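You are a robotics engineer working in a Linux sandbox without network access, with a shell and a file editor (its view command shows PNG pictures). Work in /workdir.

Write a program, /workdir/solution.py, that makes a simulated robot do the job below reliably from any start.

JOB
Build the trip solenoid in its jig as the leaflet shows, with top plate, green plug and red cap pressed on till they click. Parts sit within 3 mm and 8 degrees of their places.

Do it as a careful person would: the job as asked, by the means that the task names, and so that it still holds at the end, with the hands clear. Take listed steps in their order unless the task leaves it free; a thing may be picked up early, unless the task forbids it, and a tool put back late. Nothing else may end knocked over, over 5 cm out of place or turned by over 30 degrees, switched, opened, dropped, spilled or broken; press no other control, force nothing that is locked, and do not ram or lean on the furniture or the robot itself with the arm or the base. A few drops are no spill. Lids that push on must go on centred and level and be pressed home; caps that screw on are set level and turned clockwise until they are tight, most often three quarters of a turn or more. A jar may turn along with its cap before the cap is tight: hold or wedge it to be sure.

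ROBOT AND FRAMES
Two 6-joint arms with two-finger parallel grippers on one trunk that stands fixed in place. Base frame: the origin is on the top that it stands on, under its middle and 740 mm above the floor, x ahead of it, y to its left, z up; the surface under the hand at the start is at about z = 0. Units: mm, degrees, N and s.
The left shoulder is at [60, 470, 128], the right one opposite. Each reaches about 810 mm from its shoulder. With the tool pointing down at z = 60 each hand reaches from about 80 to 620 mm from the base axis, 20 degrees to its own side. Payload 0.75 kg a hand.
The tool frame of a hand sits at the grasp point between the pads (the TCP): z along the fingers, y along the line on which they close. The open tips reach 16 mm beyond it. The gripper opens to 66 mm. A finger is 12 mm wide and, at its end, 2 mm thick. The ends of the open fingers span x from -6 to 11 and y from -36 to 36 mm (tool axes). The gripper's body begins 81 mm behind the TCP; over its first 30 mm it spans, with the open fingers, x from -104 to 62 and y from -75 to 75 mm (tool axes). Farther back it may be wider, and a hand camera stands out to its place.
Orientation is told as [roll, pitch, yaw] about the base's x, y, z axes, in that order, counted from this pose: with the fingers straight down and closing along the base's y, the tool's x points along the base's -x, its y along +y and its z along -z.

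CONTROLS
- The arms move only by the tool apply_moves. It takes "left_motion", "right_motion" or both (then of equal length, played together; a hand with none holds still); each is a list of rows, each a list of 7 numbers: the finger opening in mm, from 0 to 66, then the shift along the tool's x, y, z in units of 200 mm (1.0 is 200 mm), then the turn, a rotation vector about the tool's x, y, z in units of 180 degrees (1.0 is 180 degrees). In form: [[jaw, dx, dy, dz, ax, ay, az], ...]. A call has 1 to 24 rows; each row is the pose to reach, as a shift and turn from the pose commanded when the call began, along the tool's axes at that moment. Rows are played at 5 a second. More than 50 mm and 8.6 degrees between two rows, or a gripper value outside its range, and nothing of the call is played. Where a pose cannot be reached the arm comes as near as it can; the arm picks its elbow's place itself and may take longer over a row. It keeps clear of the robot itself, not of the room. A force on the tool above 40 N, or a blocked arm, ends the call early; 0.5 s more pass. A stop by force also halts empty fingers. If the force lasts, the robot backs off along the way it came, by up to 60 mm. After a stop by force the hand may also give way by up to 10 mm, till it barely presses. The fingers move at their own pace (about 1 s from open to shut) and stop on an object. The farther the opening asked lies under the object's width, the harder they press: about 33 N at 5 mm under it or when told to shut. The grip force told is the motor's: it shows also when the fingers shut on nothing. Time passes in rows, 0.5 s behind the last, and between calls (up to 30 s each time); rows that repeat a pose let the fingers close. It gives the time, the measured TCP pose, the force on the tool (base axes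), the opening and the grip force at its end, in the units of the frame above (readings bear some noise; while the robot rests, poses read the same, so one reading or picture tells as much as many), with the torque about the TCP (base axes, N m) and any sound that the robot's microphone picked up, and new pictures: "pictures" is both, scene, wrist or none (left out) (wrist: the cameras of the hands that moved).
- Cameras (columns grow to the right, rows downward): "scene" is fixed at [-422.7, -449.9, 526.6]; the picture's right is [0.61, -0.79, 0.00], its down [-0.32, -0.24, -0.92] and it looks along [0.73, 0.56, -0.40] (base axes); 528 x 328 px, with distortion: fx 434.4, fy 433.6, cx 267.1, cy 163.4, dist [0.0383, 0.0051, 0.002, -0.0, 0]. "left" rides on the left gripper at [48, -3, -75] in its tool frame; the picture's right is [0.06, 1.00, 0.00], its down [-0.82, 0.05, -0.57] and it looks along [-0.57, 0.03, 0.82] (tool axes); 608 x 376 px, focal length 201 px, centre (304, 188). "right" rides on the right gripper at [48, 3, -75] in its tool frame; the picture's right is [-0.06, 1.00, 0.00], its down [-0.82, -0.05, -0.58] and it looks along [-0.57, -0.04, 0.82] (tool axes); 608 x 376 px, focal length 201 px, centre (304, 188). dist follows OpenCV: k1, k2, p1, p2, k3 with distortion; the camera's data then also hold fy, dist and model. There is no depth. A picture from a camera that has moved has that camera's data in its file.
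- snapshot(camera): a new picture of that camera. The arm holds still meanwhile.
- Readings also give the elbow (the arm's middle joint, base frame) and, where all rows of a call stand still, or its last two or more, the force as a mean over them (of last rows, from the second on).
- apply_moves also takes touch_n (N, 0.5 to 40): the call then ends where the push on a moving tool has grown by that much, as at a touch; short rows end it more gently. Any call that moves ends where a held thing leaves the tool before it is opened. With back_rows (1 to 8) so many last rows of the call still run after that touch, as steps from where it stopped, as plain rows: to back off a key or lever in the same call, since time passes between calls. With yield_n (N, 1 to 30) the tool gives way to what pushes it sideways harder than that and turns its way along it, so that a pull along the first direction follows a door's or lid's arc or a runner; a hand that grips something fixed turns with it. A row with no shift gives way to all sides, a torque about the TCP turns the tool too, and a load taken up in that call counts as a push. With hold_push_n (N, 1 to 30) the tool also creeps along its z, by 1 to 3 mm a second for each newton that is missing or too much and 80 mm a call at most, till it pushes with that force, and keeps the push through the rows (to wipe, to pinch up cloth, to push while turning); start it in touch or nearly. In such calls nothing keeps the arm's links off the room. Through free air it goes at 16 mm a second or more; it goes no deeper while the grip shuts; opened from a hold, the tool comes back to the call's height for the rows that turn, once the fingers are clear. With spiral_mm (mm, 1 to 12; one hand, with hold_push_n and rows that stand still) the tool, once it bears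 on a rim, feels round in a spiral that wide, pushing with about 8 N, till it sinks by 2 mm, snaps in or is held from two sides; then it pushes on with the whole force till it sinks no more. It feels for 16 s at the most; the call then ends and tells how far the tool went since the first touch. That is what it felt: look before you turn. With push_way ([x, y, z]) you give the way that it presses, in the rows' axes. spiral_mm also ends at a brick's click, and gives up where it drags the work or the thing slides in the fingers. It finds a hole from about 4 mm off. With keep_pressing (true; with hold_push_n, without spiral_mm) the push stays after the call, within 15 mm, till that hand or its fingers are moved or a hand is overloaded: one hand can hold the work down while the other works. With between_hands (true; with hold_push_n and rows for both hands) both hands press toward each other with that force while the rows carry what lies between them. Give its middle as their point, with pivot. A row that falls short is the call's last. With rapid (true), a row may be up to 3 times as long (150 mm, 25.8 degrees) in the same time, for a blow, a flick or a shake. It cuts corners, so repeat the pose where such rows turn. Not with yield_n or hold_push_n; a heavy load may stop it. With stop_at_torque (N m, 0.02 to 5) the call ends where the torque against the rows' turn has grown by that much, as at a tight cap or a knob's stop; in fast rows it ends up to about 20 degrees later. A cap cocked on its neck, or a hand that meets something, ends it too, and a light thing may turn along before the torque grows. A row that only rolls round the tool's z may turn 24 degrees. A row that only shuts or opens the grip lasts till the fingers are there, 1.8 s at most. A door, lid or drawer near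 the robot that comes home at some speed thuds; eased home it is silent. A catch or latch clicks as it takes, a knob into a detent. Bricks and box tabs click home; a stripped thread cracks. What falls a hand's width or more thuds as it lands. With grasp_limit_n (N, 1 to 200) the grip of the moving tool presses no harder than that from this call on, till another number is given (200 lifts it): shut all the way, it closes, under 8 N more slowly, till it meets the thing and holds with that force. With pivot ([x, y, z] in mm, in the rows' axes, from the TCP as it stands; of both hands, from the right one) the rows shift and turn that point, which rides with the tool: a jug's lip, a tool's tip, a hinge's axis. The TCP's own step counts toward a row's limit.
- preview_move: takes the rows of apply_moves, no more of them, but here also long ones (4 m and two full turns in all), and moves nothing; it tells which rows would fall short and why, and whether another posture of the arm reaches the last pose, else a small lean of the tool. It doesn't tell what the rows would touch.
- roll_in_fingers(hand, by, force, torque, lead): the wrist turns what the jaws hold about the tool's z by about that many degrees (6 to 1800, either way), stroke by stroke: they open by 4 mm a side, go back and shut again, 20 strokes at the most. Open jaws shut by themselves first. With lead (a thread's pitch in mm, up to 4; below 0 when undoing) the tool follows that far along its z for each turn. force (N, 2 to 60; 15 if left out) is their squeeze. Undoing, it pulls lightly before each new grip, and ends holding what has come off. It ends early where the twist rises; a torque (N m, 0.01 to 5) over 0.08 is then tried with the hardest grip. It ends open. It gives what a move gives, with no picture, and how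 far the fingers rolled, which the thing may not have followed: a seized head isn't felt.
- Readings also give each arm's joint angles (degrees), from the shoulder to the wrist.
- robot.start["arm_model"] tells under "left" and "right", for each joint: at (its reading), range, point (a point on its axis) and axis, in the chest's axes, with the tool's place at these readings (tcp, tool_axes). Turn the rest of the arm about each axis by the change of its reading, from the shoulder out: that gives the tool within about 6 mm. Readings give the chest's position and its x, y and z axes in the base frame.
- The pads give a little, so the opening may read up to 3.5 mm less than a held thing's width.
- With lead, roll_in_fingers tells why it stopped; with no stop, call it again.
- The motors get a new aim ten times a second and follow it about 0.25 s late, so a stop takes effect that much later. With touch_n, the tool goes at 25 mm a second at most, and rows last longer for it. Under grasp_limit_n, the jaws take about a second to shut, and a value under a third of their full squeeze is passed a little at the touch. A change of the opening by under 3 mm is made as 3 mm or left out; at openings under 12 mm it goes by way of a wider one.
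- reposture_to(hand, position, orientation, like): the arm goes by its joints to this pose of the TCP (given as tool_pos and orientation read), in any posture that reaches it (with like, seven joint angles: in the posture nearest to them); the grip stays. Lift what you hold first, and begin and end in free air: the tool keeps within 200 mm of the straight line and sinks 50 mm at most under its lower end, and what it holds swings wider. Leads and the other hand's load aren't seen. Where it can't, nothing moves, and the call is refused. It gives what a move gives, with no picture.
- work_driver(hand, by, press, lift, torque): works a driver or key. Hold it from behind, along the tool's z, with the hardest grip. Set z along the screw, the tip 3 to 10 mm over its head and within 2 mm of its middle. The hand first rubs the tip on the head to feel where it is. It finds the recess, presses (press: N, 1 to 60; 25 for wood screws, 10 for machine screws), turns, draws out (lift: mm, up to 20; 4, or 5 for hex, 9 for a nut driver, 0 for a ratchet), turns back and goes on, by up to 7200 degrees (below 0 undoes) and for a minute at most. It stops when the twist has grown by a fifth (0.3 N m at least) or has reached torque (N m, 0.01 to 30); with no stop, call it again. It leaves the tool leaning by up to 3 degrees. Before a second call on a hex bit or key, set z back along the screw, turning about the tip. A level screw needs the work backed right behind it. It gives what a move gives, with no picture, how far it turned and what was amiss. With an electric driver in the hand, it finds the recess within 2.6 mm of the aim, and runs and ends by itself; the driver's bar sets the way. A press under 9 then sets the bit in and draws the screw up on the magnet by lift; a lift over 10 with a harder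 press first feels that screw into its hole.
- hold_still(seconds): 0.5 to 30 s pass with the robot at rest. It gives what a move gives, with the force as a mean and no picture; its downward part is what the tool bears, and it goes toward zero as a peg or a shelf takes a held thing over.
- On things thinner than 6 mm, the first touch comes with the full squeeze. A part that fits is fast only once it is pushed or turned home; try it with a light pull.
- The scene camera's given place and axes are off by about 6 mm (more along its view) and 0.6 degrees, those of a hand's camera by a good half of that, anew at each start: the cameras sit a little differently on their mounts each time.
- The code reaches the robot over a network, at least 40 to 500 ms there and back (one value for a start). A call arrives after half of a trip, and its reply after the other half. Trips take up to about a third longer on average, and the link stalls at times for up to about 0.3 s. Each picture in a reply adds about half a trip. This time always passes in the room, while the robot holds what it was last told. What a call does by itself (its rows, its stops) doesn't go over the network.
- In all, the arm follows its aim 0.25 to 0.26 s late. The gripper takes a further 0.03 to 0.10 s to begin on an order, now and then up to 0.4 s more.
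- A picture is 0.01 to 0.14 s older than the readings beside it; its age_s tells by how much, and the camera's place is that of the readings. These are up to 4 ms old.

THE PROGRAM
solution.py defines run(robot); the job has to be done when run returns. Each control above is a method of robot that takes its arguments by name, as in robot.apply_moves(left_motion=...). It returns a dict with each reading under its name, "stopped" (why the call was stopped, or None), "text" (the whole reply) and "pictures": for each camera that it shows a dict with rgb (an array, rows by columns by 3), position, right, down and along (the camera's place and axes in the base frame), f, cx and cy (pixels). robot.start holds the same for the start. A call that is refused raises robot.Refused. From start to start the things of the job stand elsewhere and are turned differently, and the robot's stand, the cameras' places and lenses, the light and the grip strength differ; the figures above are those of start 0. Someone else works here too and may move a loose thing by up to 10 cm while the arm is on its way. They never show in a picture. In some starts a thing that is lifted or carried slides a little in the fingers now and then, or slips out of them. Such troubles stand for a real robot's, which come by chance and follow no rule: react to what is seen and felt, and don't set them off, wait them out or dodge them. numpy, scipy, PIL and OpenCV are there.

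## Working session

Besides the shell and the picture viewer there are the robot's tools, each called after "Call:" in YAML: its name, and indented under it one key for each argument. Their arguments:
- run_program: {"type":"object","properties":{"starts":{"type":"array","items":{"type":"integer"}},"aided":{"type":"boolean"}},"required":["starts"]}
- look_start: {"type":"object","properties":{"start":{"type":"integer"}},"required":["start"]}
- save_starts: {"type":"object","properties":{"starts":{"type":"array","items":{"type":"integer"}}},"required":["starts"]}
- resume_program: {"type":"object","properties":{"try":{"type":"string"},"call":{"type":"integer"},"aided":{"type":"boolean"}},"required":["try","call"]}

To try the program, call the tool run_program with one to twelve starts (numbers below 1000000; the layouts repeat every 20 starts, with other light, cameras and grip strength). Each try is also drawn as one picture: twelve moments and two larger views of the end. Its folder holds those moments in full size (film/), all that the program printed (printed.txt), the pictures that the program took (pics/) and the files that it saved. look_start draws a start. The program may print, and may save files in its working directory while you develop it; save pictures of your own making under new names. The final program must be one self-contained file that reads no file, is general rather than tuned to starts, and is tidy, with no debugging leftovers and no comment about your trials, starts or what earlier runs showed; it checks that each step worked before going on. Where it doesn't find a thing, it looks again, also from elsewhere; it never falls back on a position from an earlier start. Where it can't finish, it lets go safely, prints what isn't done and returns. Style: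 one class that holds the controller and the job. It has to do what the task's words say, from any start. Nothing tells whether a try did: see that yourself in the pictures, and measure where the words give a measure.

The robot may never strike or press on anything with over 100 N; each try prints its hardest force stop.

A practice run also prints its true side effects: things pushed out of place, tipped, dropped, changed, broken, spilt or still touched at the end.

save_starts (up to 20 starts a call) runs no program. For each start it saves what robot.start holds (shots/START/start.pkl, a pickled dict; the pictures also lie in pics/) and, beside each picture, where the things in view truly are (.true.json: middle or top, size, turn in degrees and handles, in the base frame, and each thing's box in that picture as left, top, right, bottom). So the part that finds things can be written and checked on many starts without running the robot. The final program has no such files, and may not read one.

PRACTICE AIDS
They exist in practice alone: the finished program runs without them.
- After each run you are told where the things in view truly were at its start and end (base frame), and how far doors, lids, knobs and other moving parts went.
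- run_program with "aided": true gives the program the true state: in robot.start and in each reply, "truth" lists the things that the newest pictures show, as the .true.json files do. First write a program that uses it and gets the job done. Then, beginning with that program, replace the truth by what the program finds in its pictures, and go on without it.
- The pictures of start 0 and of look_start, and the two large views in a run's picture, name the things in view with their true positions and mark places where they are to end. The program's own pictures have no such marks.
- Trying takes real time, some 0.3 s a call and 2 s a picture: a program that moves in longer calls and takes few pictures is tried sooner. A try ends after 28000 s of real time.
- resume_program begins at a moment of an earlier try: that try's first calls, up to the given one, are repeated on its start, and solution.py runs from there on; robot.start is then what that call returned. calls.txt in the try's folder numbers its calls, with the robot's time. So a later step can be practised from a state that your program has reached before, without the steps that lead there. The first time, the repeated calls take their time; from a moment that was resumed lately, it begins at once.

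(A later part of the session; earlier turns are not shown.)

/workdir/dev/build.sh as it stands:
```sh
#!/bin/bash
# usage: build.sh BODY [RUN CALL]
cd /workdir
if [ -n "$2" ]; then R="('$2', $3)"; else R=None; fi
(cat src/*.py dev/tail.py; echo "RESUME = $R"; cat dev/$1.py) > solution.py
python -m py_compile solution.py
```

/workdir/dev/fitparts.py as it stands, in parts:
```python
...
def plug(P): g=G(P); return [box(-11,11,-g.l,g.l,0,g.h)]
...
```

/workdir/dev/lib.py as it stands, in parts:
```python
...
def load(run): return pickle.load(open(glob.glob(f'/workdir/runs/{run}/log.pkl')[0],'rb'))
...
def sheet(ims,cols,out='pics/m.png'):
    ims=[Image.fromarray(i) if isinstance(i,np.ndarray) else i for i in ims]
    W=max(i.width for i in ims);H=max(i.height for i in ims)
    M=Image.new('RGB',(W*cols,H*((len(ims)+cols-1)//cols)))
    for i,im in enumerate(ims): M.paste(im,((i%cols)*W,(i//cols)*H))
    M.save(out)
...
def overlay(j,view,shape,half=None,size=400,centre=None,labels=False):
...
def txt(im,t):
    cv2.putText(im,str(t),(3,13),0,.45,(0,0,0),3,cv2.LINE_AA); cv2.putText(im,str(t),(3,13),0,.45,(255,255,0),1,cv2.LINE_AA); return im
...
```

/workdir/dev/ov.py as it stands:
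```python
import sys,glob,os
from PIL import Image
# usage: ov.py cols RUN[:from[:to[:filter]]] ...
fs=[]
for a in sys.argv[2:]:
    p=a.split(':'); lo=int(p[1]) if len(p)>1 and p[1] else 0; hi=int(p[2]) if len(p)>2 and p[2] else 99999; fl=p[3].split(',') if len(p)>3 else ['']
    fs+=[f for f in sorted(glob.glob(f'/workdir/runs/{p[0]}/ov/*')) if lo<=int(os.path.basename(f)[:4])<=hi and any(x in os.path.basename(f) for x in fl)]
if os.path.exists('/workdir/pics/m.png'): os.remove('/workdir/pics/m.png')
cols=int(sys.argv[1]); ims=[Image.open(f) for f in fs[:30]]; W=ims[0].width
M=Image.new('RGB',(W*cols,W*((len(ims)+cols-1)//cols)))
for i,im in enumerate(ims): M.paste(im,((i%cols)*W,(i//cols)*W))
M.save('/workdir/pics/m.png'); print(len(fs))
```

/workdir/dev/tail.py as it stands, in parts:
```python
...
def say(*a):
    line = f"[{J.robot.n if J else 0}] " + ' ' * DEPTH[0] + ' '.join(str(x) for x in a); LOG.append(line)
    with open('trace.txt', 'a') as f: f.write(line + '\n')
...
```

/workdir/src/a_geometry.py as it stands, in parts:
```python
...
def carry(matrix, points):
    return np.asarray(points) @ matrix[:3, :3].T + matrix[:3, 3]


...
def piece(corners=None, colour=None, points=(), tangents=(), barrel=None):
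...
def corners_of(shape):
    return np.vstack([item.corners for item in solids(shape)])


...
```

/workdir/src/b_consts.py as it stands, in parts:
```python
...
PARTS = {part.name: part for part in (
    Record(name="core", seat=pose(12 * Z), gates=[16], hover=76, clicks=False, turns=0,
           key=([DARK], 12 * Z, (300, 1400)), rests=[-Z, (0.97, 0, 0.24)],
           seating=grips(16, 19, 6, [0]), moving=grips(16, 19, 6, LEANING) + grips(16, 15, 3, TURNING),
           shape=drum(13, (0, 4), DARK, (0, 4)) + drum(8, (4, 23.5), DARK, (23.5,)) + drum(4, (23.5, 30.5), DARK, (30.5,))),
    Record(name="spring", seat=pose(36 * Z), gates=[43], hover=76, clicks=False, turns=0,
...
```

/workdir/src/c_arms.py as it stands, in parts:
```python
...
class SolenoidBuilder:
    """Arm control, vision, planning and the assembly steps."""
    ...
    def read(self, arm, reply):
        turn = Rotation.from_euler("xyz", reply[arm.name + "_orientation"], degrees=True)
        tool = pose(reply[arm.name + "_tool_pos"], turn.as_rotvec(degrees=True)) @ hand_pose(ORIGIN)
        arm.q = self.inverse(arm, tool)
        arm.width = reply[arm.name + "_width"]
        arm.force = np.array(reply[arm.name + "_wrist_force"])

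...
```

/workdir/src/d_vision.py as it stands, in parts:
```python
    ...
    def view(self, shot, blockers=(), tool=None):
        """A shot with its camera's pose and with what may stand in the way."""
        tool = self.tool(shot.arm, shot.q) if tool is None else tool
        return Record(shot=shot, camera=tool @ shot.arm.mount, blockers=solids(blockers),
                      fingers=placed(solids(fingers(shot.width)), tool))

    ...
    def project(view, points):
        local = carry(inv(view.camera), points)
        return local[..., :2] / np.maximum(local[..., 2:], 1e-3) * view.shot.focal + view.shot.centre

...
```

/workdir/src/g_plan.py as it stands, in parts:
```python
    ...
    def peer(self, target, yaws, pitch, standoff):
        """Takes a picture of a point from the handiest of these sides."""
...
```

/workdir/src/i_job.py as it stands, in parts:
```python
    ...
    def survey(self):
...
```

```bash
cd /workdir && sed -n '/STATE plunger/,$p' runs/018_start0/trace.txt | cut -c1-210
```

```text
[99] STATE plunger 99 t 248.4
[99]  PLAN plunger right [190.   0.   0.] cost 6.5 tilt 0
[101]  travel right [ 141.26 -100.11   82.  ] err [ 0.18 -1.33  4.78  0.9   0.95 -0.44]
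[101]  track plunger [ 141.6  -102.83   -1.02] moved [ 0.72 -1.27 -1.02  0.04  0.02 -0.  ] score 0.72 sup 0.80/128 truth@101 [143.0, -105.0, 24.0] z[0.0, 48.0] tilt0 yaw98.0
[103]  track plunger [ 141.59 -102.42   -2.34] moved [-0.01  0.4  -1.32  0.    0.    0.  ] score 0.75 sup 0.72/260 truth@103 [143.0, -105.0, 24.0] z[0.0, 48.0] tilt0 yaw98.0
[104]  settle [-0.64  0.44 -1.87] -> [ 0.03  0.38  0.31  0.06 -0.27  0.1 ] 1 calls
[106]  hold w8.6 [ 0.94 -0.08 47.89] axis [0.14 0.2 ] d [-0.11  0.07 -0.01 -0.05 -0.01 -0.02] sup 0.80/96
[107]  travel right [190.35   0.99  61.88] err [-1.55 -0.02  0.61  0.3   0.   -0.11]
[107]  hold w8.6 [ 1.   -0.12 47.89] axis [0.14 0.2 ] d [ 0.06 -0.03  0.    0.    0.    0.01] sup 0.79/95
[109]  descend 6.0 short 0.4 xy [ 0.18 -0.27 -0.38  0.12  0.1 ] foot [-162.74  -47.87   -1.46] F [ 0.9  2.4 -1.8]
[111]   lean 2 moved [-0.18  0.12 -0.    0.03  0.1   0.  ] dq [-0.03  0.01 -0.02  0.11  0.01 -0.06] F [2.3 9.6 8.9] w 8.6
[111]  descend 6.0 short 5.7 xy [0.   1.87 0.32 0.01 0.  ] foot [-162.74  -46.     -1.8 ] F [2.3 9.6 8.9]
[114]  let_go plunger truth@114 [188.0, 0.0, 24.0] z[0.0, 48.0] tilt0 yaw98.0
[114]  track plunger [188.21   1.29  -0.93] moved [ 0.31 -1.22 -0.93  0.03  0.02  0.  ] score 0.72 sup 0.70/129 truth@114 [188.0, 0.0, 24.0] z[0.0, 48.0] tilt0 yaw98.0
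[114]  PLAN plunger left seats cost 1.5 tilt 0
[116]  travel left [188.29   1.06  82.  ] err [ 6.11 -1.13  6.64 -1.46  0.59  0.34]
[116]  track plunger [188.81  -3.13   0.02] moved [ 0.91 -5.64  0.02  0.01  0.02  0.  ] score 0.71 sup 0.72/129 truth@116 [188.0, 0.0, 24.0] z[0.0, 48.0] tilt0 yaw98.0
[118]  track plunger [188.49  -2.81   0.33] moved [-0.32  0.32  0.31  0.03 -0.02  0.  ] score 0.73 sup 0.75/256 truth@118 [188.0, 0.0, 24.0] z[0.0, 48.0] tilt0 yaw98.0
[119]  settle [-0.85  0.98  0.37] -> [-0.12  0.47  0.46  0.01 -0.14 -0.08] 1 calls
[121]  hold w8.6 [ 1.97  0.03 47.75] axis [ 0.03 -0.09] d [-0.   -0.06  0.01  0.04 -0.01  0.  ] sup 0.83/96
[122]  travel left [351.69  46.81 127.75] err [ 0.82  1.04  0.96  0.14 -0.38  0.07]
[122]  hold w8.6 [ 2.43  0.12 47.74] axis [ 0.01 -0.13] d [ 0.46  0.09 -0.01 -0.03  0.02 -0.01] sup 0.79/96
[122]  jig [-0.14 -0.77  1.04 -0.38 -0.32 -0.  ] sup 0.79/1319
[123]  settle [  1.04   0.06 -10.01] -> [ 0.72  0.33  1.13  0.01 -0.17  0.15] 1 calls
[124]  jig [-0.27 -0.79  1.02 -0.38 -0.22 -0.16] sup 0.80/1289
[129]  settle [0.64 0.3  0.11] -> [ 0.11 -0.31 -1.08 -0.11 -0.03  0.01] 5 calls
[131]   lean 2 moved [-0.68  0.18  0.03 -0.01  0.22 -0.  ] dq [ 0.04 -0.01  0.01 -0.19  0.12  0.06] F [ 5.6 -7.8  2. ] w 8.6
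[131]  descend 7.5 short 2.6 xy [-0.01 -0.66  0.33  0.26  0.01] foot [-0.31 -1.39 63.13] F [ 5.6 -7.8  2. ]
[135]  settle [-0.24 -0.3   3.31] -> [-0.16  0.12 -0.28 -0.2  -0.08  0.02] 3 calls
[137]   lean 2 moved [-0.24 -0.31 -0.09 -0.13  0.04  0.11] dq [ 0.01 -0.06  0.11 -0.11 -0.14 -0.08] F [-0.1  0.1 -3.5] w 8.6
[137]  descend 7.5 short 1.3 xy [ 0.22 -0.71  0.51  0.36 -0.  ] foot [-0.08 -1.44 61.83] F [-0.1  0.1 -3.5]
[138]  descend 8.5 short 0.7 xy [ 0.59 -0.27  1.21  0.73 -0.09] foot [ 0.32 -1.06 52.76] F [ 2.8 -4.6 -0.3]
[141]  let_go plunger truth@141 [350.0, 50.0, 76.0] z[52.0, 100.0] tilt0 yaw112.0
[141] STATE plate 141 t 338.2
[141]  PLAN plate right [190.     0.     0.05] cost 7.0 tilt 0
[143]  travel right [ 339.53 -267.49   50.1 ] err [ 0.95 -3.09  1.52  0.45 -0.17 -0.4 ]
[143]  track plate [ 338.22 -271.9    -3.16] moved [-0.01 -3.67 -3.21 -0.02  0.02 -3.34] score 0.91 sup 0.92/343 truth@143 [342.0, -270.0, 8.0] z[0.0, 16.0] tilt0 yaw27.0
[145]  track plate [ 338.09 -272.04   -3.04] moved [-0.13 -0.14  0.13 -0.04  0.03 -0.01] score 0.89 sup 0.92/677 truth@145 [342.0, -270.0, 8.0] z[0.0, 16.0] tilt0 yaw27.0
[149]  settle [-0.64  0.74  1.07] -> [ 0.34 -0.04  0.67 -0.32 -0.45  0.11] 4 calls
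[151]  hold w25.4 [ 1.62 -0.15 25.14] axis [0.23 0.48] d [ 0.47 -0.03  0.1  -0.01  0.02  0.19] sup 0.91/306
[152]  travel right [190.06   1.73  39.18] err [-1.96  1.78  4.83  0.97  0.63 -0.02]
[152]  hold w25.4 [ 1.62 -0.08 25.07] axis [0.24 0.49] d [ 0.    0.07 -0.06  0.   -0.01 -0.18] sup 0.94/304
[155]   lean 2 moved [ 0.35  0.34  0.09  0.1  -0.1  -0.  ] dq [ 0.01 -0.02  0.01 -0.08 -0.12  0.04] F [ 0.1 -2.7 -3.6] w 25.4
[155]  descend 6.0 short 1.0 xy [ 0.64  1.3   0.1  -0.1  -0.1 ] foot [-160.39  -47.46    0.22] F [ 0.1 -2.7 -3.6]
[157]   lean 2 moved [ 0.   0.1 -0.   0.   0.   0. ] dq [ 0.    0.02 -0.03 -0.    0.01  0.  ] F [0.3 1.4 3.2] w 25.4
[157]  descend 6.0 short 5.6 xy [ 0.89  0.78  0.19 -0.2   0.1 ] foot [-159.5   -46.68   -0.2 ] F [0.3 1.4 3.2]
[160]  let_go plate truth@160 [192.0, 1.0, 8.0] z[0.0, 16.0] tilt0 yaw91.0
[160]  track plate [191.41   2.17  -0.47] moved [ 0.26  0.34 -0.52  0.04  0.02  0.29] score 0.92 sup 0.91/354 truth@160 [192.0, 1.0, 8.0] z[0.0, 16.0] tilt0 yaw91.0
[160]  PLAN plate left seats cost 2.0 tilt 0
[162]  travel left [191.9    0.53  50.1 ] err [ 4.83 -1.15  5.36 -1.46  0.88  0.33]
[162]  track plate [192.12  -0.75   1.14] moved [ 0.97 -2.58  1.09 -0.04 -0.    0.6 ] score 0.89 sup 0.80/366 truth@162 [192.0, 1.0, 8.0] z[0.0, 16.0] tilt0 yaw91.0
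[164]  track plate [192.06  -0.78   1.32] moved [-0.06 -0.03  0.17 -0.05 -0.01 -0.06] score 0.91 sup 0.82/716 truth@164 [192.0, 1.0, 8.0] z[0.0, 16.0] tilt0 yaw91.0
[165]  settle [0.45 0.67 0.88] -> [ 0.47 -0.18  0.7  -0.23 -0.08 -0.28] 1 calls
[167]  hold w25.4 [ 0.95  0.05 25.06] axis [0.25 0.05] d [-0.1   0.05  0.05  0.   -0.01 -0.03] sup 0.78/335
[168]  travel left [351.12  47.56 134.06] err [-0.15  0.72  0.61  0.   -0.51 -0.09]
[168]  hold w25.4 [ 1.06  0.04 24.98] axis [0.26 0.05] d [ 0.11 -0.01 -0.08  0.   -0.01 -0.11] sup 0.76/335
[168]  jig [ 0.01 -0.75  1.2  -0.25 -0.34 -0.04] sup 0.80/1026
[170]  settle [-0.17  0.12 -3.28] -> [ 0.25  0.74 -1.3  -0.18 -0.92  0.14] 2 calls
[171]  jig [-0.2  -0.6   0.88 -0.27 -0.25 -0.11] sup 0.80/1046
[175]  settle [ 0.13  0.9  -2.61] -> [ 0.05 -0.11  0.12 -0.65 -0.85  0.07] 4 calls
[176]  descend 7.5 short -1.8 xy [ 0.24  0.08  1.44  1.28 -0.07] foot [-0.16 -0.31 94.57] F [-1.9  3.9 -6.7]
[177]  descend 18.5 short -5.4 xy [-0.47  0.93  0.53  0.08  0.18] foot [-0.79  0.46 72.51] F [  6.7 -10.1   1.5]
[178]  settle [ 0.47 -0.93  5.38] -> [-0.01  0.59  0.75 -0.04  0.08 -0.17] 1 calls
[179]  jig [-0.34 -0.66  0.98 -0.24 -0.33 -0.15] sup 0.81/970
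[181]   lean 2 moved [ 0.13 -0.33 -0.1  -0.09 -0.05 -0.09] dq [-0.01 -0.01  0.04 -0.01 -0.13  0.09] F [ 1.2 -3.  -1.3] w 25.4
[181]  descend 7.5 short 2.5 xy [ 0.48 -0.43  0.34  0.18 -0.18] foot [ 0.03 -1.01 71.93] F [ 1.2 -3.  -1.3]
[183]   lean 2 moved [-0.01 -0.06  0.11 -0.13  0.04  0.11] dq [ 0.04 -0.07  0.1  -0.11 -0.12 -0.05] F [-0.4  2.3 -2.9] w 25.4
[183]  descend 4.5 short 2.0 xy [ 0.36 -0.42  0.56  0.42 -0.06] foot [-0.06 -1.02 66.95] F [-0.4  2.3 -2.9]
[184]  lean 10 moved [-0.18  0.07 -0.3  -0.09 -0.05 -0.09] dq [-0.01 -0.12  0.26 -0.01 -0.25  0.08] F [  7.5 -11.   11.7] w 25.4
[185]  lean 8 moved [-0.23  0.44 -0.    0.09  0.05  0.2 ] dq [ 0.   -0.02  0.03  0.01  0.1  -0.19] F [-1.   2.9  9.7] w 25.4
[186]      TEXT heard: snap
[186]  lean 6 moved [-0.06  0.24 -1.1  -0.17 -0.1   0.02] dq [ 0.02 -0.19  0.54 -0.02 -0.55 -0.  ] F [ 1.6 -1.7 15.2] w 25.4
[187]  lean 5 moved [-0.12  0.13 -0.1   0.09  0.05 -0.  ] dq [-0.01  0.05 -0.07  0.01  0.12 -0.  ] F [ 1.8 -2.1 20.2] w 25.4
[190]  let_go plate truth@190 [350.0, 50.0, 73.0] z[65.0, 81.0] tilt0 yaw90.0
[190] STATE cap 190 t 439.9
[190]  PLAN cap right [190.     0.     0.05] cost 7.0 tilt 0
[192]  travel right [ 209.89 -143.76   52.05] err [ 0.21  1.58  4.06  0.99  0.34 -0.09]
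[192]  track cap [ 206.92 -144.22   -1.88] moved [-2.21  0.84 -1.93  0.03 -0.01 -0.  ] score 0.87 sup 0.78/134 truth@192 [209.0, -145.0, 9.0] z[0.0, 18.0] tilt0 yaw147.0
[194]  track cap [ 207.03 -144.13   -2.2 ] moved [ 0.11  0.09 -0.32  0.07  0.    0.  ] score 0.93 sup 0.83/267 truth@194 [209.0, -145.0, 9.0] z[0.0, 18.0] tilt0 yaw147.0
[196]  hold w19.1 [ 1.21 -0.03 23.19] axis [ 0.08 -0.13] d [-0.06 -0.06 -0.02 -0.01 -0.01  0.01] sup 0.89/124
[197]  travel right [190.24   1.22  37.24] err [-0.27  0.89  2.75  0.38  0.05 -0.16]
[197]  hold w19.1 [ 1.25 -0.04 23.19] axis [ 0.08 -0.13] d [ 0.03 -0.01 -0.    0.    0.    0.  ] sup 0.86/124
[200]   lean 2 moved [-0.36 -0.33  0.01 -0.07  0.13  0.  ] dq [-0.02 -0.01  0.01  0.11  0.1  -0.06] F [-0.4 -1.6 -1.5] w 19.1
[200]  descend 6.0 short 2.1 xy [0.05 0.88 0.03 0.1  0.1 ] foot [-160.97  -47.54    0.51] F [-0.4 -1.6 -1.5]
[203]  let_go cap truth@203 [190.0, -1.0, 9.0] z[0.0, 18.0] tilt0 yaw162.0
[203]  track cap [189.82   1.02  -1.24] moved [ 0.15  0.04 -1.29  0.03 -0.01  0.  ] score 0.91 sup 0.81/133 truth@203 [190.0, -1.0, 9.0] z[0.0, 18.0] tilt0 yaw162.0
[203]  PLAN cap left seats cost 2.0 tilt 0
[205]  travel left [190.06  -0.47  52.05] err [ 4.57 -0.84  7.18 -1.27  0.7   0.35]
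[205]  track cap [190.64  -3.52  -0.93] moved [ 0.97 -4.49 -0.98 -0.02 -0.01  0.  ] score 0.87 sup 0.75/134 truth@205 [190.0, -1.0, 9.0] z[0.0, 18.0] tilt0 yaw162.0
[207]  track cap [190.52  -3.24  -0.49] moved [-0.12  0.27  0.44 -0.03 -0.02  0.  ] score 0.91 sup 0.76/268 truth@207 [190.0, -1.0, 9.0] z[0.0, 18.0] tilt0 yaw162.0
[208]  settle [-0.59  0.98 -0.38] -> [ 0.28 -0.07 -0.38 -0.19 -0.43  0.18] 1 calls
[210]  hold w19.1 [ 1.14  0.17 23.54] axis [ 0.31 -0.36] d [-0.16  0.1  -0.04  0.   -0.01 -0.  ] sup 0.79/126
[211]  travel left [350.95  47.29 132.54] err [-0.01 -0.26 -2.01  0.1  -0.09 -0.14]
[211]  hold w19.1 [ 1.23  0.15 23.52] axis [ 0.29 -0.36] d [ 0.09 -0.02 -0.02  0.    0.01 -0.01] sup 0.79/126
[211]  jig [-0.63 -0.8   1.27 -0.4  -0.27 -0.21] sup 0.83/967
[213]  settle [-0.81 -0.73 -5.77] -> [ 0.75  0.15  1.27 -0.22  0.07 -0.32] 2 calls
[214]  jig [-0.47 -0.66  1.12 -0.33 -0.28 -0.16] sup 0.80/930
[217]  settle [0.9  0.23 0.12] -> [ 0.34  0.26 -0.37 -0.06  0.19  0.03] 3 calls
[218]  descend 7.5 short -0.6 xy [ 0.08 -0.41  0.8   0.19 -0.02] foot [-0.61 -0.81 95.99] F [ 4.2 -4.9 -0.8]
[219]  descend 5.5 short -0.9 xy [-0.08  0.04  1.34  0.52 -0.01] foot [-0.75 -0.39 90.2 ] F [ 4.8 -6.9 -0.8]
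[220]  lean 10 moved [ 0.04  0.02 -0.31  0.02 -0.1  -0.  ] dq [-0.04 -0.02  0.1   0.09 -0.11 -0.04] F [  7.6 -11.3  10.4] w 19.1
[221]  lean 8 moved [-0.41  0.4  -0.2   0.    0.    0.01] dq [-0.01 -0.13  0.27 -0.   -0.14 -0.02] F [ 10.  -13.4  16.2] w 19.1
[222]  lean 6 moved [-0.09 -0.14 -0.2  -0.1  -0.02  0.01] dq [-0.   -0.07  0.16 -0.04 -0.18 -0.01] F [  7.1 -11.8  20.2] w 19.1
[223]      TEXT heard: snap
[223]  lean 5 moved [-0.    0.2  -1.1   0.   -0.    0.01] dq [ 0.01 -0.01  0.24  0.   -0.22  0.  ] F [ 10.7 -14.7  23. ] w 19.1
[226]  let_go cap truth@226 [350.0, 51.0, 99.0] z[90.0, 108.0] tilt0 yaw162.0
```

View /workdir/runs/018_start0/film.png

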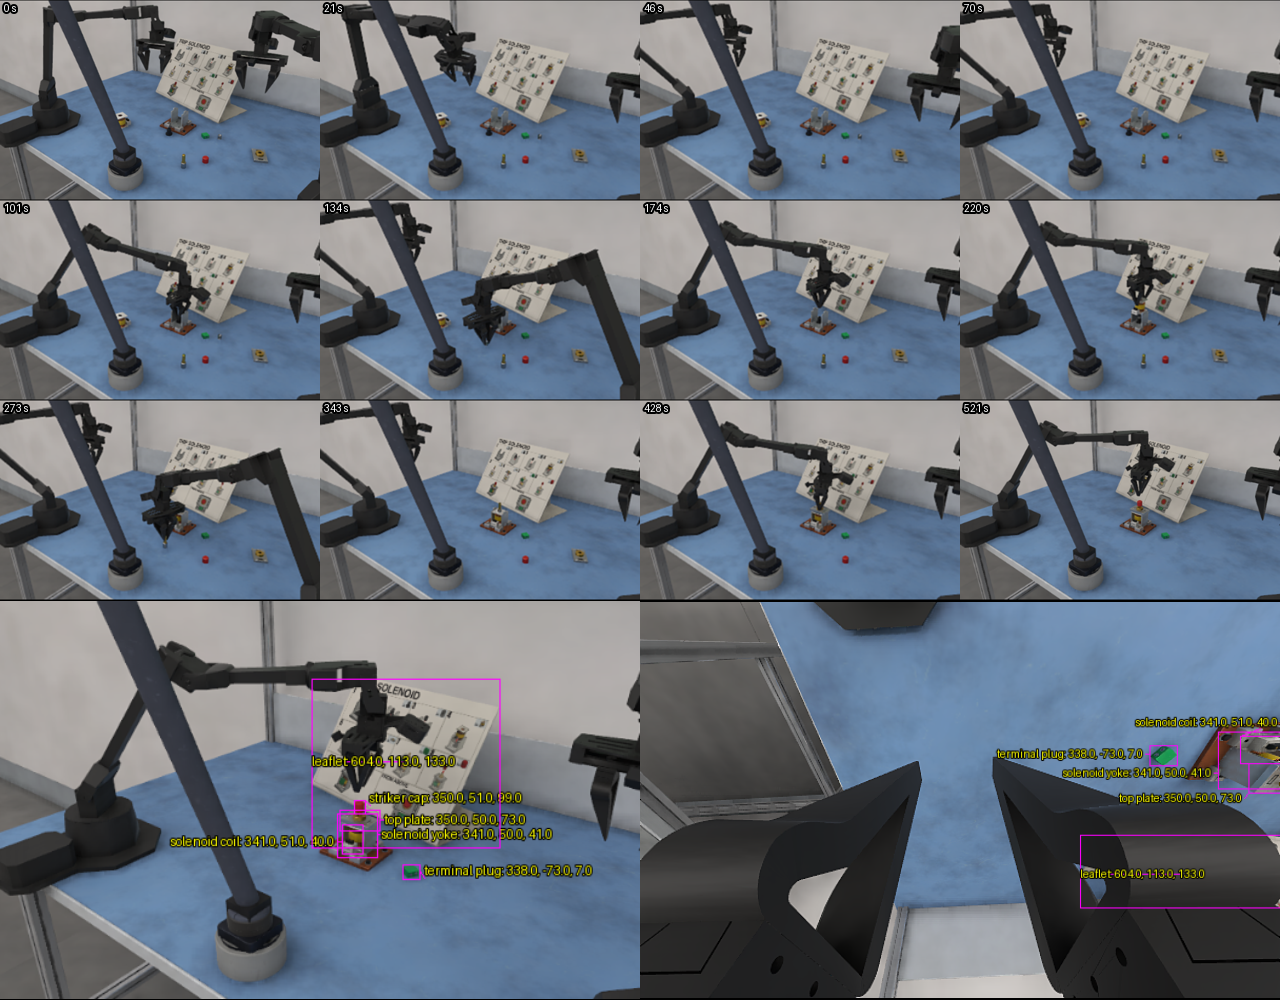

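```bash
cd /workdir && sed -n '/STATE plate/,/Traceback/p' runs/018_start6/trace.txt | cut -c1-210 | tail -22; echo; sed -n '/STATE spring/,/Traceback/p' runs/018_start18/trace.txt | cut -c1-210; echo;  sed -n '/STATE core/,/Traceback/p' runs/018_start10/trace.txt | cut -c1-210; python dev/ov.py 5 018_start18:40:60
```

```text
[133]  PLAN plate left seats cost 2.0 tilt 0
[135]  travel left [161.52  59.69  50.1 ] err [ 2.52  2.64  5.19 -0.73  0.75  0.06]
[135]  track plate [161.65  60.97  -1.33] moved [ 0.88 -0.02 -1.38 -0.02 -0.    0.28] score 0.91 sup 0.84/354 truth@135 [165.0, 64.0, 8.0] z[0.0, 16.0] tilt0 yaw120.0
[137]  track plate [161.75  61.03  -1.46] moved [ 0.1   0.07 -0.13 -0.02 -0.05 -0.07] score 0.89 sup 0.82/688 truth@137 [165.0, 64.0, 8.0] z[0.0, 16.0] tilt0 yaw120.0
[139]  hold w25.4 [ 0.94  0.01 24.58] axis [0.09 0.09] d [ 0.02  0.03  0.04  0.   -0.02 -0.05] sup 0.71/303
[140]  travel left [296.58  44.9  133.58] err [ 2.51 -0.94  4.93 -0.03 -0.59  0.13]
[140]  hold w25.4 [ 0.9   0.03 24.59] axis [0.07 0.1 ] d [-0.05  0.01  0.01  0.01  0.02 -0.05] sup 0.74/303
[140]  jig [-0.38  0.35  0.06 -0.1  -0.3   0.1 ] sup 0.77/533
[141]  settle [ 2.08 -0.46  0.  ] -> [ 0.2   0.33 -1.44 -0.09 -0.49  0.18] 1 calls
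[142]  jig [-0.67  0.17  0.52 -0.14 -0.46  0.1 ] sup 0.78/599
[144]  settle [-0.22  0.18 -1.99] -> [-0.21 -0.14  0.46 -0.71 -0.91  0.11] 2 calls
[146]   lean 2 moved [ 0.89  0.08 -0.04 -0.08 -0.21 -0.09] dq [ 0.03 -0.07  0.12  0.15 -0.23  0.1 ] F [ 0.4  0.2 -2.8] w 25.4
[146]  descend 7.5 short 1.4 xy [ 0.94 -0.64  1.    1.04 -0.19] foot [-0.09 -0.37 97.4 ] F [ 0.4  0.2 -2.8]
[148]   lean 2 moved [-0.2  0.1 -0.2  0.  -0.   0. ] dq [-0.02 -0.03  0.09  0.   -0.06 -0.02] F [-1.4  3.7 10.5] w 25.4
[148]  descend 18.5 short 14.1 xy [ 2.02 -2.64 -1.47 -1.06  0.08] foot [ 1.14 -2.41 91.57] F [-1.4  3.7 10.5]
[153]  settle [ -2.02   2.64 -14.05] -> [ -1.29   2.16 -14.06   0.64   0.36   0.  ] 5 calls
[154]  jig [-0.42  0.34  0.33 -0.18 -0.4   0.18] sup 0.77/696
[159]  settle [ -1.01   2.36 -15.25] -> [ -0.74   2.8  -14.96   0.62   0.92  -0.04] 5 calls
[160]      TEXT stops so far: 1, the hardest at 41 N / stopped in row 9 (left hand): the force on the tool passed its limit at 41 N (the readings are from after the stop); the commanded pose is now the measured
[160]  descend SETBACK the left arm was stopped: stopped in row 9 (left hand): the force on the tool passed its limit at 41 N (the readings are from after the stop); the commanded pose is now the measured one
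[160] install SETBACK the left arm was stopped: stopped in row 9 (left hand): the force on the tool passed its limit at 41 N (the readings are from after the stop); the commanded pose is now the measured one
[160] Traceback (most recent call last):

[40] STATE spring 40 t 116.3
[40]  PLAN spring left seats cost 2.1 tilt 0
[41]  travel left [328.32 172.69  49.7 ] err [-0.06  0.19 -1.73  0.22  0.05  0.03]
[41]  track spring [326.04 172.95  -1.75] moved [-0.83 -0.12 -1.75 -0.   -0.01  0.  ] score 0.75 sup 0.75/97 truth@41 [328.0, 173.0, 8.0] z[0.0, 16.0] tilt0 yaw-121.0
[43]  track spring [328.61 172.01  -3.5 ] moved [ 2.57 -0.94 -1.75 -0.    0.01 -0.  ] score 0.77 sup 0.65/194 truth@43 [328.0, 173.0, 8.0] z[0.0, 16.0] tilt0 yaw-121.0
[44]  settle [ 2.03 -0.32 -2.81] -> [-0.07  0.33 -1.23  0.32  0.45 -0.23] 1 calls
[46]  hold w12.4 [ 1.46  0.14 23.41] axis [-0.51 -0.2 ] d [-0.3   0.1  -0.01 -0.   -0.01 -0.  ] sup 0.54/72
[47]  travel left [348.99  48.24  99.42] err [-0.19 -0.29  3.88 -0.32 -0.28 -0.13]
[47]  hold w12.4 [ 1.79 -0.1  23.42] axis [-0.52 -0.2 ] d [ 0.34 -0.24  0.01  0.    0.01  0.01] sup 0.58/73
[47]  jig [-0.59 -0.87  0.58 -0.18 -0.2   0.45] sup 0.73/1099
[48]  settle [ -0.4   -1.64 -24.54] -> [ 0.23 -0.83  0.16 -0.5   0.06 -0.1 ] 1 calls
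[49]  jig [-0.58 -0.52  0.43 -0.22 -0.34  0.52] sup 0.70/913
[51]   lean 2 moved [-0.34  0.78  0.09  0.2   0.   -0.01] dq [-0.03 -0.04  0.06  0.11  0.15 -0.05] F [-3.1  4.8 -2.6] w 12.4
[51]  descend 7.5 short 1.7 xy [-0.38 -0.35  0.64  0.26 -0.12] foot [-0.89 -0.91 40.59] F [-3.1  4.8 -2.6]
[53]   lean 2 moved [0. 0. 0. 0. 0. 0.] dq [0. 0. 0. 0. 0. 0.] F [ 1.4 -2.1 -0.4] w 12.4
[53]  descend 3.5 short 3.3 xy [ 0.86 -1.37  0.44  0.05 -0.18] foot [ 0.37 -1.94 38.76] F [ 1.4 -2.1 -0.4]
[56]  let_go spring truth@56 [352.0, 61.0, 43.0] z[32.0, 54.0] tilt53 yaw166.0
[56] STATE coil 56 t 153.3
[56]  PLAN coil left seats cost 2.5 tilt 0
[57]  travel left [259.18 140.47  82.1 ] err [ 0.73  0.06 -1.81  0.26  0.19  0.04]
[57]  track coil None sup 0.02/359 truth@57 [218.0, 235.0, 24.0] z[0.0, 48.0] tilt0 yaw118.0
[60]  travel left [232.18 187.23 150.  ] err [ 0.9  -0.26  0.27 -0.07 -0.09 -0.22]
[60]  Traceback (most recent call last):

[22] STATE core 22 t 70.7
[22]  PLAN core left seats cost 4.0 tilt 0
[23]  travel left [396.77 142.51  64.5 ] err [ 2.49  1.81  2.1  -0.7  -0.26  0.29]
[23]  track core None sup 0.00/175 truth@23 [379.0, 72.0, 16.0] z[0.0, 31.0] tilt0 yaw87.0
[26]  travel left [350.55 170.05 150.  ] err [-1.16  1.85 -0.59  0.22  0.25 -0.19]
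[26]  plan SETBACK no way is found to take the core where it lies
[29]  travel left [347.04 123.09 150.  ] err [ 0.33 -1.47  0.84 -0.28 -0.23  0.01]
[29]  PLAN core right [ 310. -300.   13.] cost 15.3 tilt 14
[31]  travel right [ 100.31 -154.54   59.73] err [ 3.46 -2.62  1.95  0.52  0.89 -1.01]
[31]  track core None sup 0.03/160 truth@31 [379.0, 72.0, 16.0] z[0.0, 31.0] tilt0 yaw87.0
[34]  travel right [  83.7  -216.64  150.  ] err [ 1.66  1.32 -1.53 -0.24  0.27 -0.02]
[34]  Traceback (most recent call last):
7
```

View /workdir/pics/m.png

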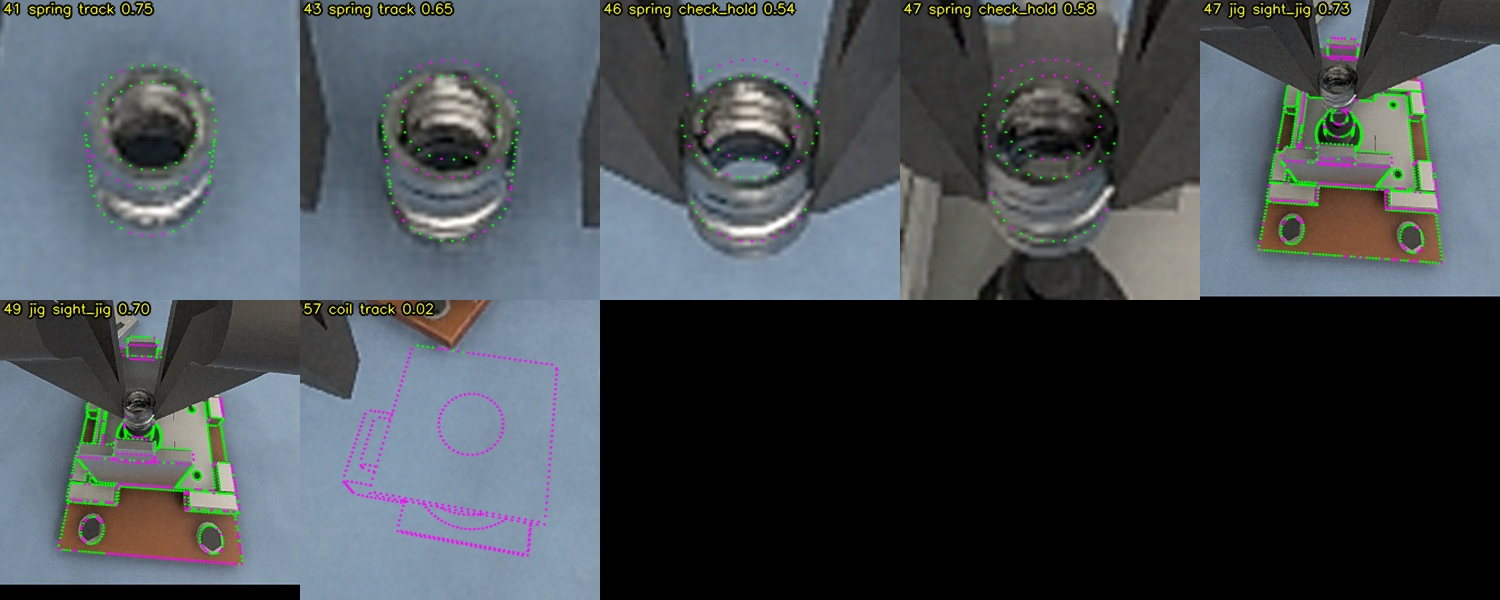

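```bash
cd /workdir
cat > dev/body4.py <<'E'
def body(j):
    j.survey()
    out=[]
    for name in ('plug','spring','plunger'):
        w=j.loose[name]; c=carry(w,corners_of(PARTS[name].shape).mean(0)); say(name,c,w[:3,2])
        for yaw in range(-135,181,45) if name=='plug' else (0,90):
            for pitch in (-20,) if name=='plug' else (0,-20):
                try: s=j.peer(c,[yaw],pitch,45)
                except Setback as e: continue
                out.append((name,yaw,pitch,s,w))
    pickle.dump((j.arms,j.jig,j.leaflet,j.loose,out),open('log.pkl','wb'))
E
dev/build.sh body4
```

```text
(no output)
```

Call:
run_program:
  starts: [6,18]

```text
start 6: the program ran to its end; ended at 174 s after 43 calls; force stops 0; side effects: none; picture: runs/019_start6/film.png
truly, at the start (base frame, mm): iron core middle [348.0, -21.0, 16.0], turned 105.0 degrees; return spring middle [146.0, 73.0, 8.0], turned -129.0 degrees; solenoid coil middle [201.0, 176.0, 24.0], turned 112.0 degrees; solenoid plunger middle [313.0, 231.0, 24.0], turned -156.0 degrees; top plate middle [216.0, -147.0, 8.0], turned 154.0 degrees; terminal plug middle [253.0, -62.0, 7.0], turned 168.0 degrees; striker cap middle [200.0, -10.0, 9.0], turned -29.0 degrees; solenoid yoke middle [292.0, 50.0, 41.0], turned -90.0 degrees; leaflet middle [550.0, -17.0, 133.0], turned -90.0 degrees
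truly, at the end (base frame, mm): iron core middle [348.0, -21.0, 16.0], turned 105.0 degrees; return spring middle [146.0, 73.0, 8.0], turned -129.0 degrees; solenoid coil middle [201.0, 176.0, 24.0], turned 112.0 degrees; solenoid plunger middle [313.0, 231.0, 24.0], turned -156.0 degrees; top plate middle [216.0, -147.0, 8.0], turned 154.0 degrees; terminal plug middle [253.0, -62.0, 7.0], turned 168.0 degrees; striker cap middle [200.0, -10.0, 9.0], turned -29.0 degrees; solenoid yoke middle [292.0, 50.0, 41.0], turned -90.0 degrees; leaflet middle [550.0, -17.0, 133.0], turned -90.0 degrees
calls 43 t 173.8 cpu 10 seated []

start 18: the program ran to its end; ended at 186 s after 48 calls; force stops 0; side effects: none; picture: runs/019_start18/film.png
truly, at the start (base frame, mm): iron core middle [238.0, -14.0, 16.0], turned 37.0 degrees; return spring middle [328.0, 173.0, 8.0], turned -121.0 degrees; solenoid coil middle [266.0, 147.0, 24.0], turned 121.0 degrees; solenoid plunger middle [285.0, -135.0, 24.0], turned 27.0 degrees; top plate middle [397.0, -65.0, 8.0], turned -32.0 degrees; terminal plug middle [189.0, 98.0, 7.0], turned 60.0 degrees; striker cap middle [280.0, -75.0, 9.0], turned 97.0 degrees; solenoid yoke middle [342.0, 50.0, 41.0], turned -90.0 degrees; leaflet middle [588.0, 15.0, 133.0], turned -82.0 degrees
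truly, at the end (base frame, mm): iron core middle [238.0, -14.0, 16.0], turned 37.0 degrees; return spring middle [328.0, 173.0, 8.0], turned -121.0 degrees; solenoid coil middle [266.0, 147.0, 24.0], turned 121.0 degrees; solenoid plunger middle [285.0, -135.0, 24.0], turned 27.0 degrees; top plate middle [397.0, -65.0, 8.0], turned -32.0 degrees; terminal plug middle [189.0, 98.0, 7.0], turned 60.0 degrees; striker cap middle [280.0, -75.0, 9.0], turned 97.0 degrees; solenoid yoke middle [342.0, 50.0, 41.0], turned -90.0 degrees; leaflet middle [588.0, 15.0, 133.0], turned -82.0 degrees
calls 48 t 185.9 cpu 11 seated []
```

```bash
cd /workdir && cat > dev/v4.py <<'E'
exec(open('/workdir/dev/lib.py').read())
st=load('011_start21')[0]
ims=[]
for run in ('019_start6','019_start18'):
    j=SolenoidBuilder(Record(start=st)); j.arms,j.jig,j.leaflet,j.loose,out=load(run)
    for name,yaw,pitch,s,w in out:
        if name not in sys.argv[1:]: continue
        v=j.view(s); c=j.project(v,carry(w,corners_of(PARTS[name].shape).mean(0)))
        ims.append(txt(overlay(j,v,[] + piece(),half=38 if name!='plunger' else 50,size=300,centre=c),f'{run[4:]} {yaw} {pitch}'))
sheet(ims,5)
E
python dev/v4.py plug
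```

```text
(no output)
```

View /workdir/pics/m.png

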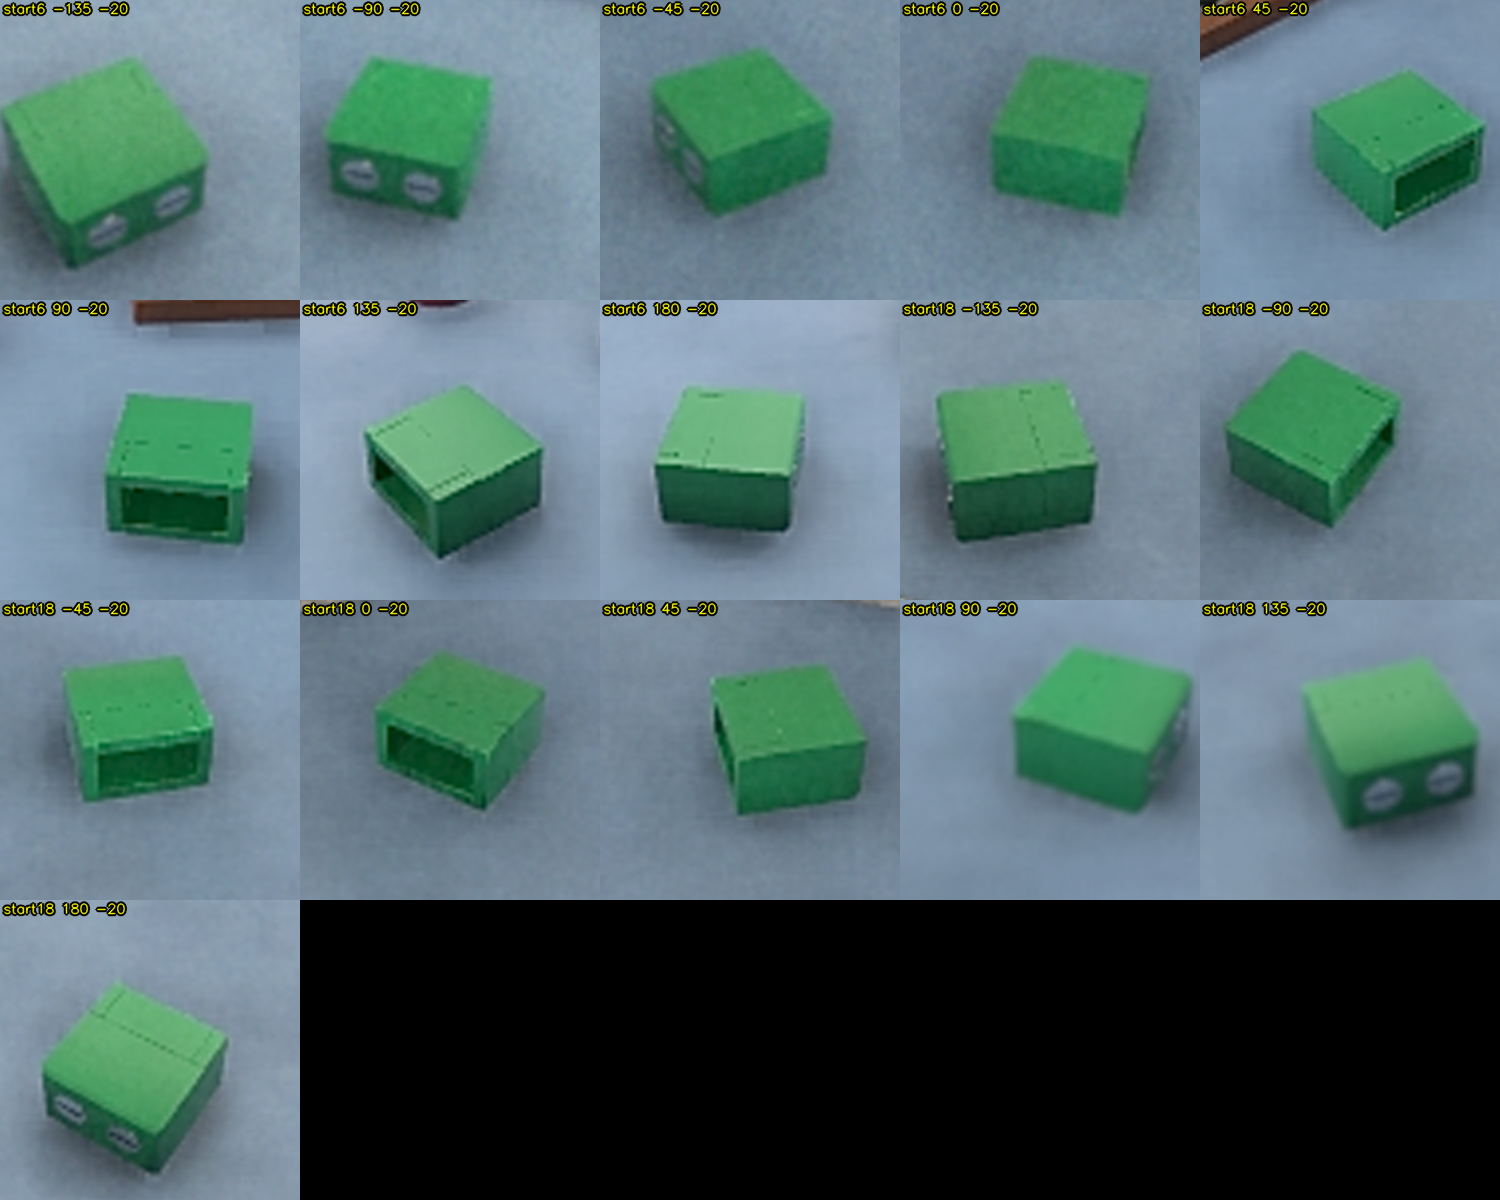

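```bash
cd /workdir && sed -i "s/half=38 if name!='plunger' else 50/half={'plug':38,'spring':26,'plunger':55}[name]/; s/sheet(ims,5)/sheet(ims,4)/" dev/v4.py && python dev/v4.py spring plunger
```

```text
(no output)
```

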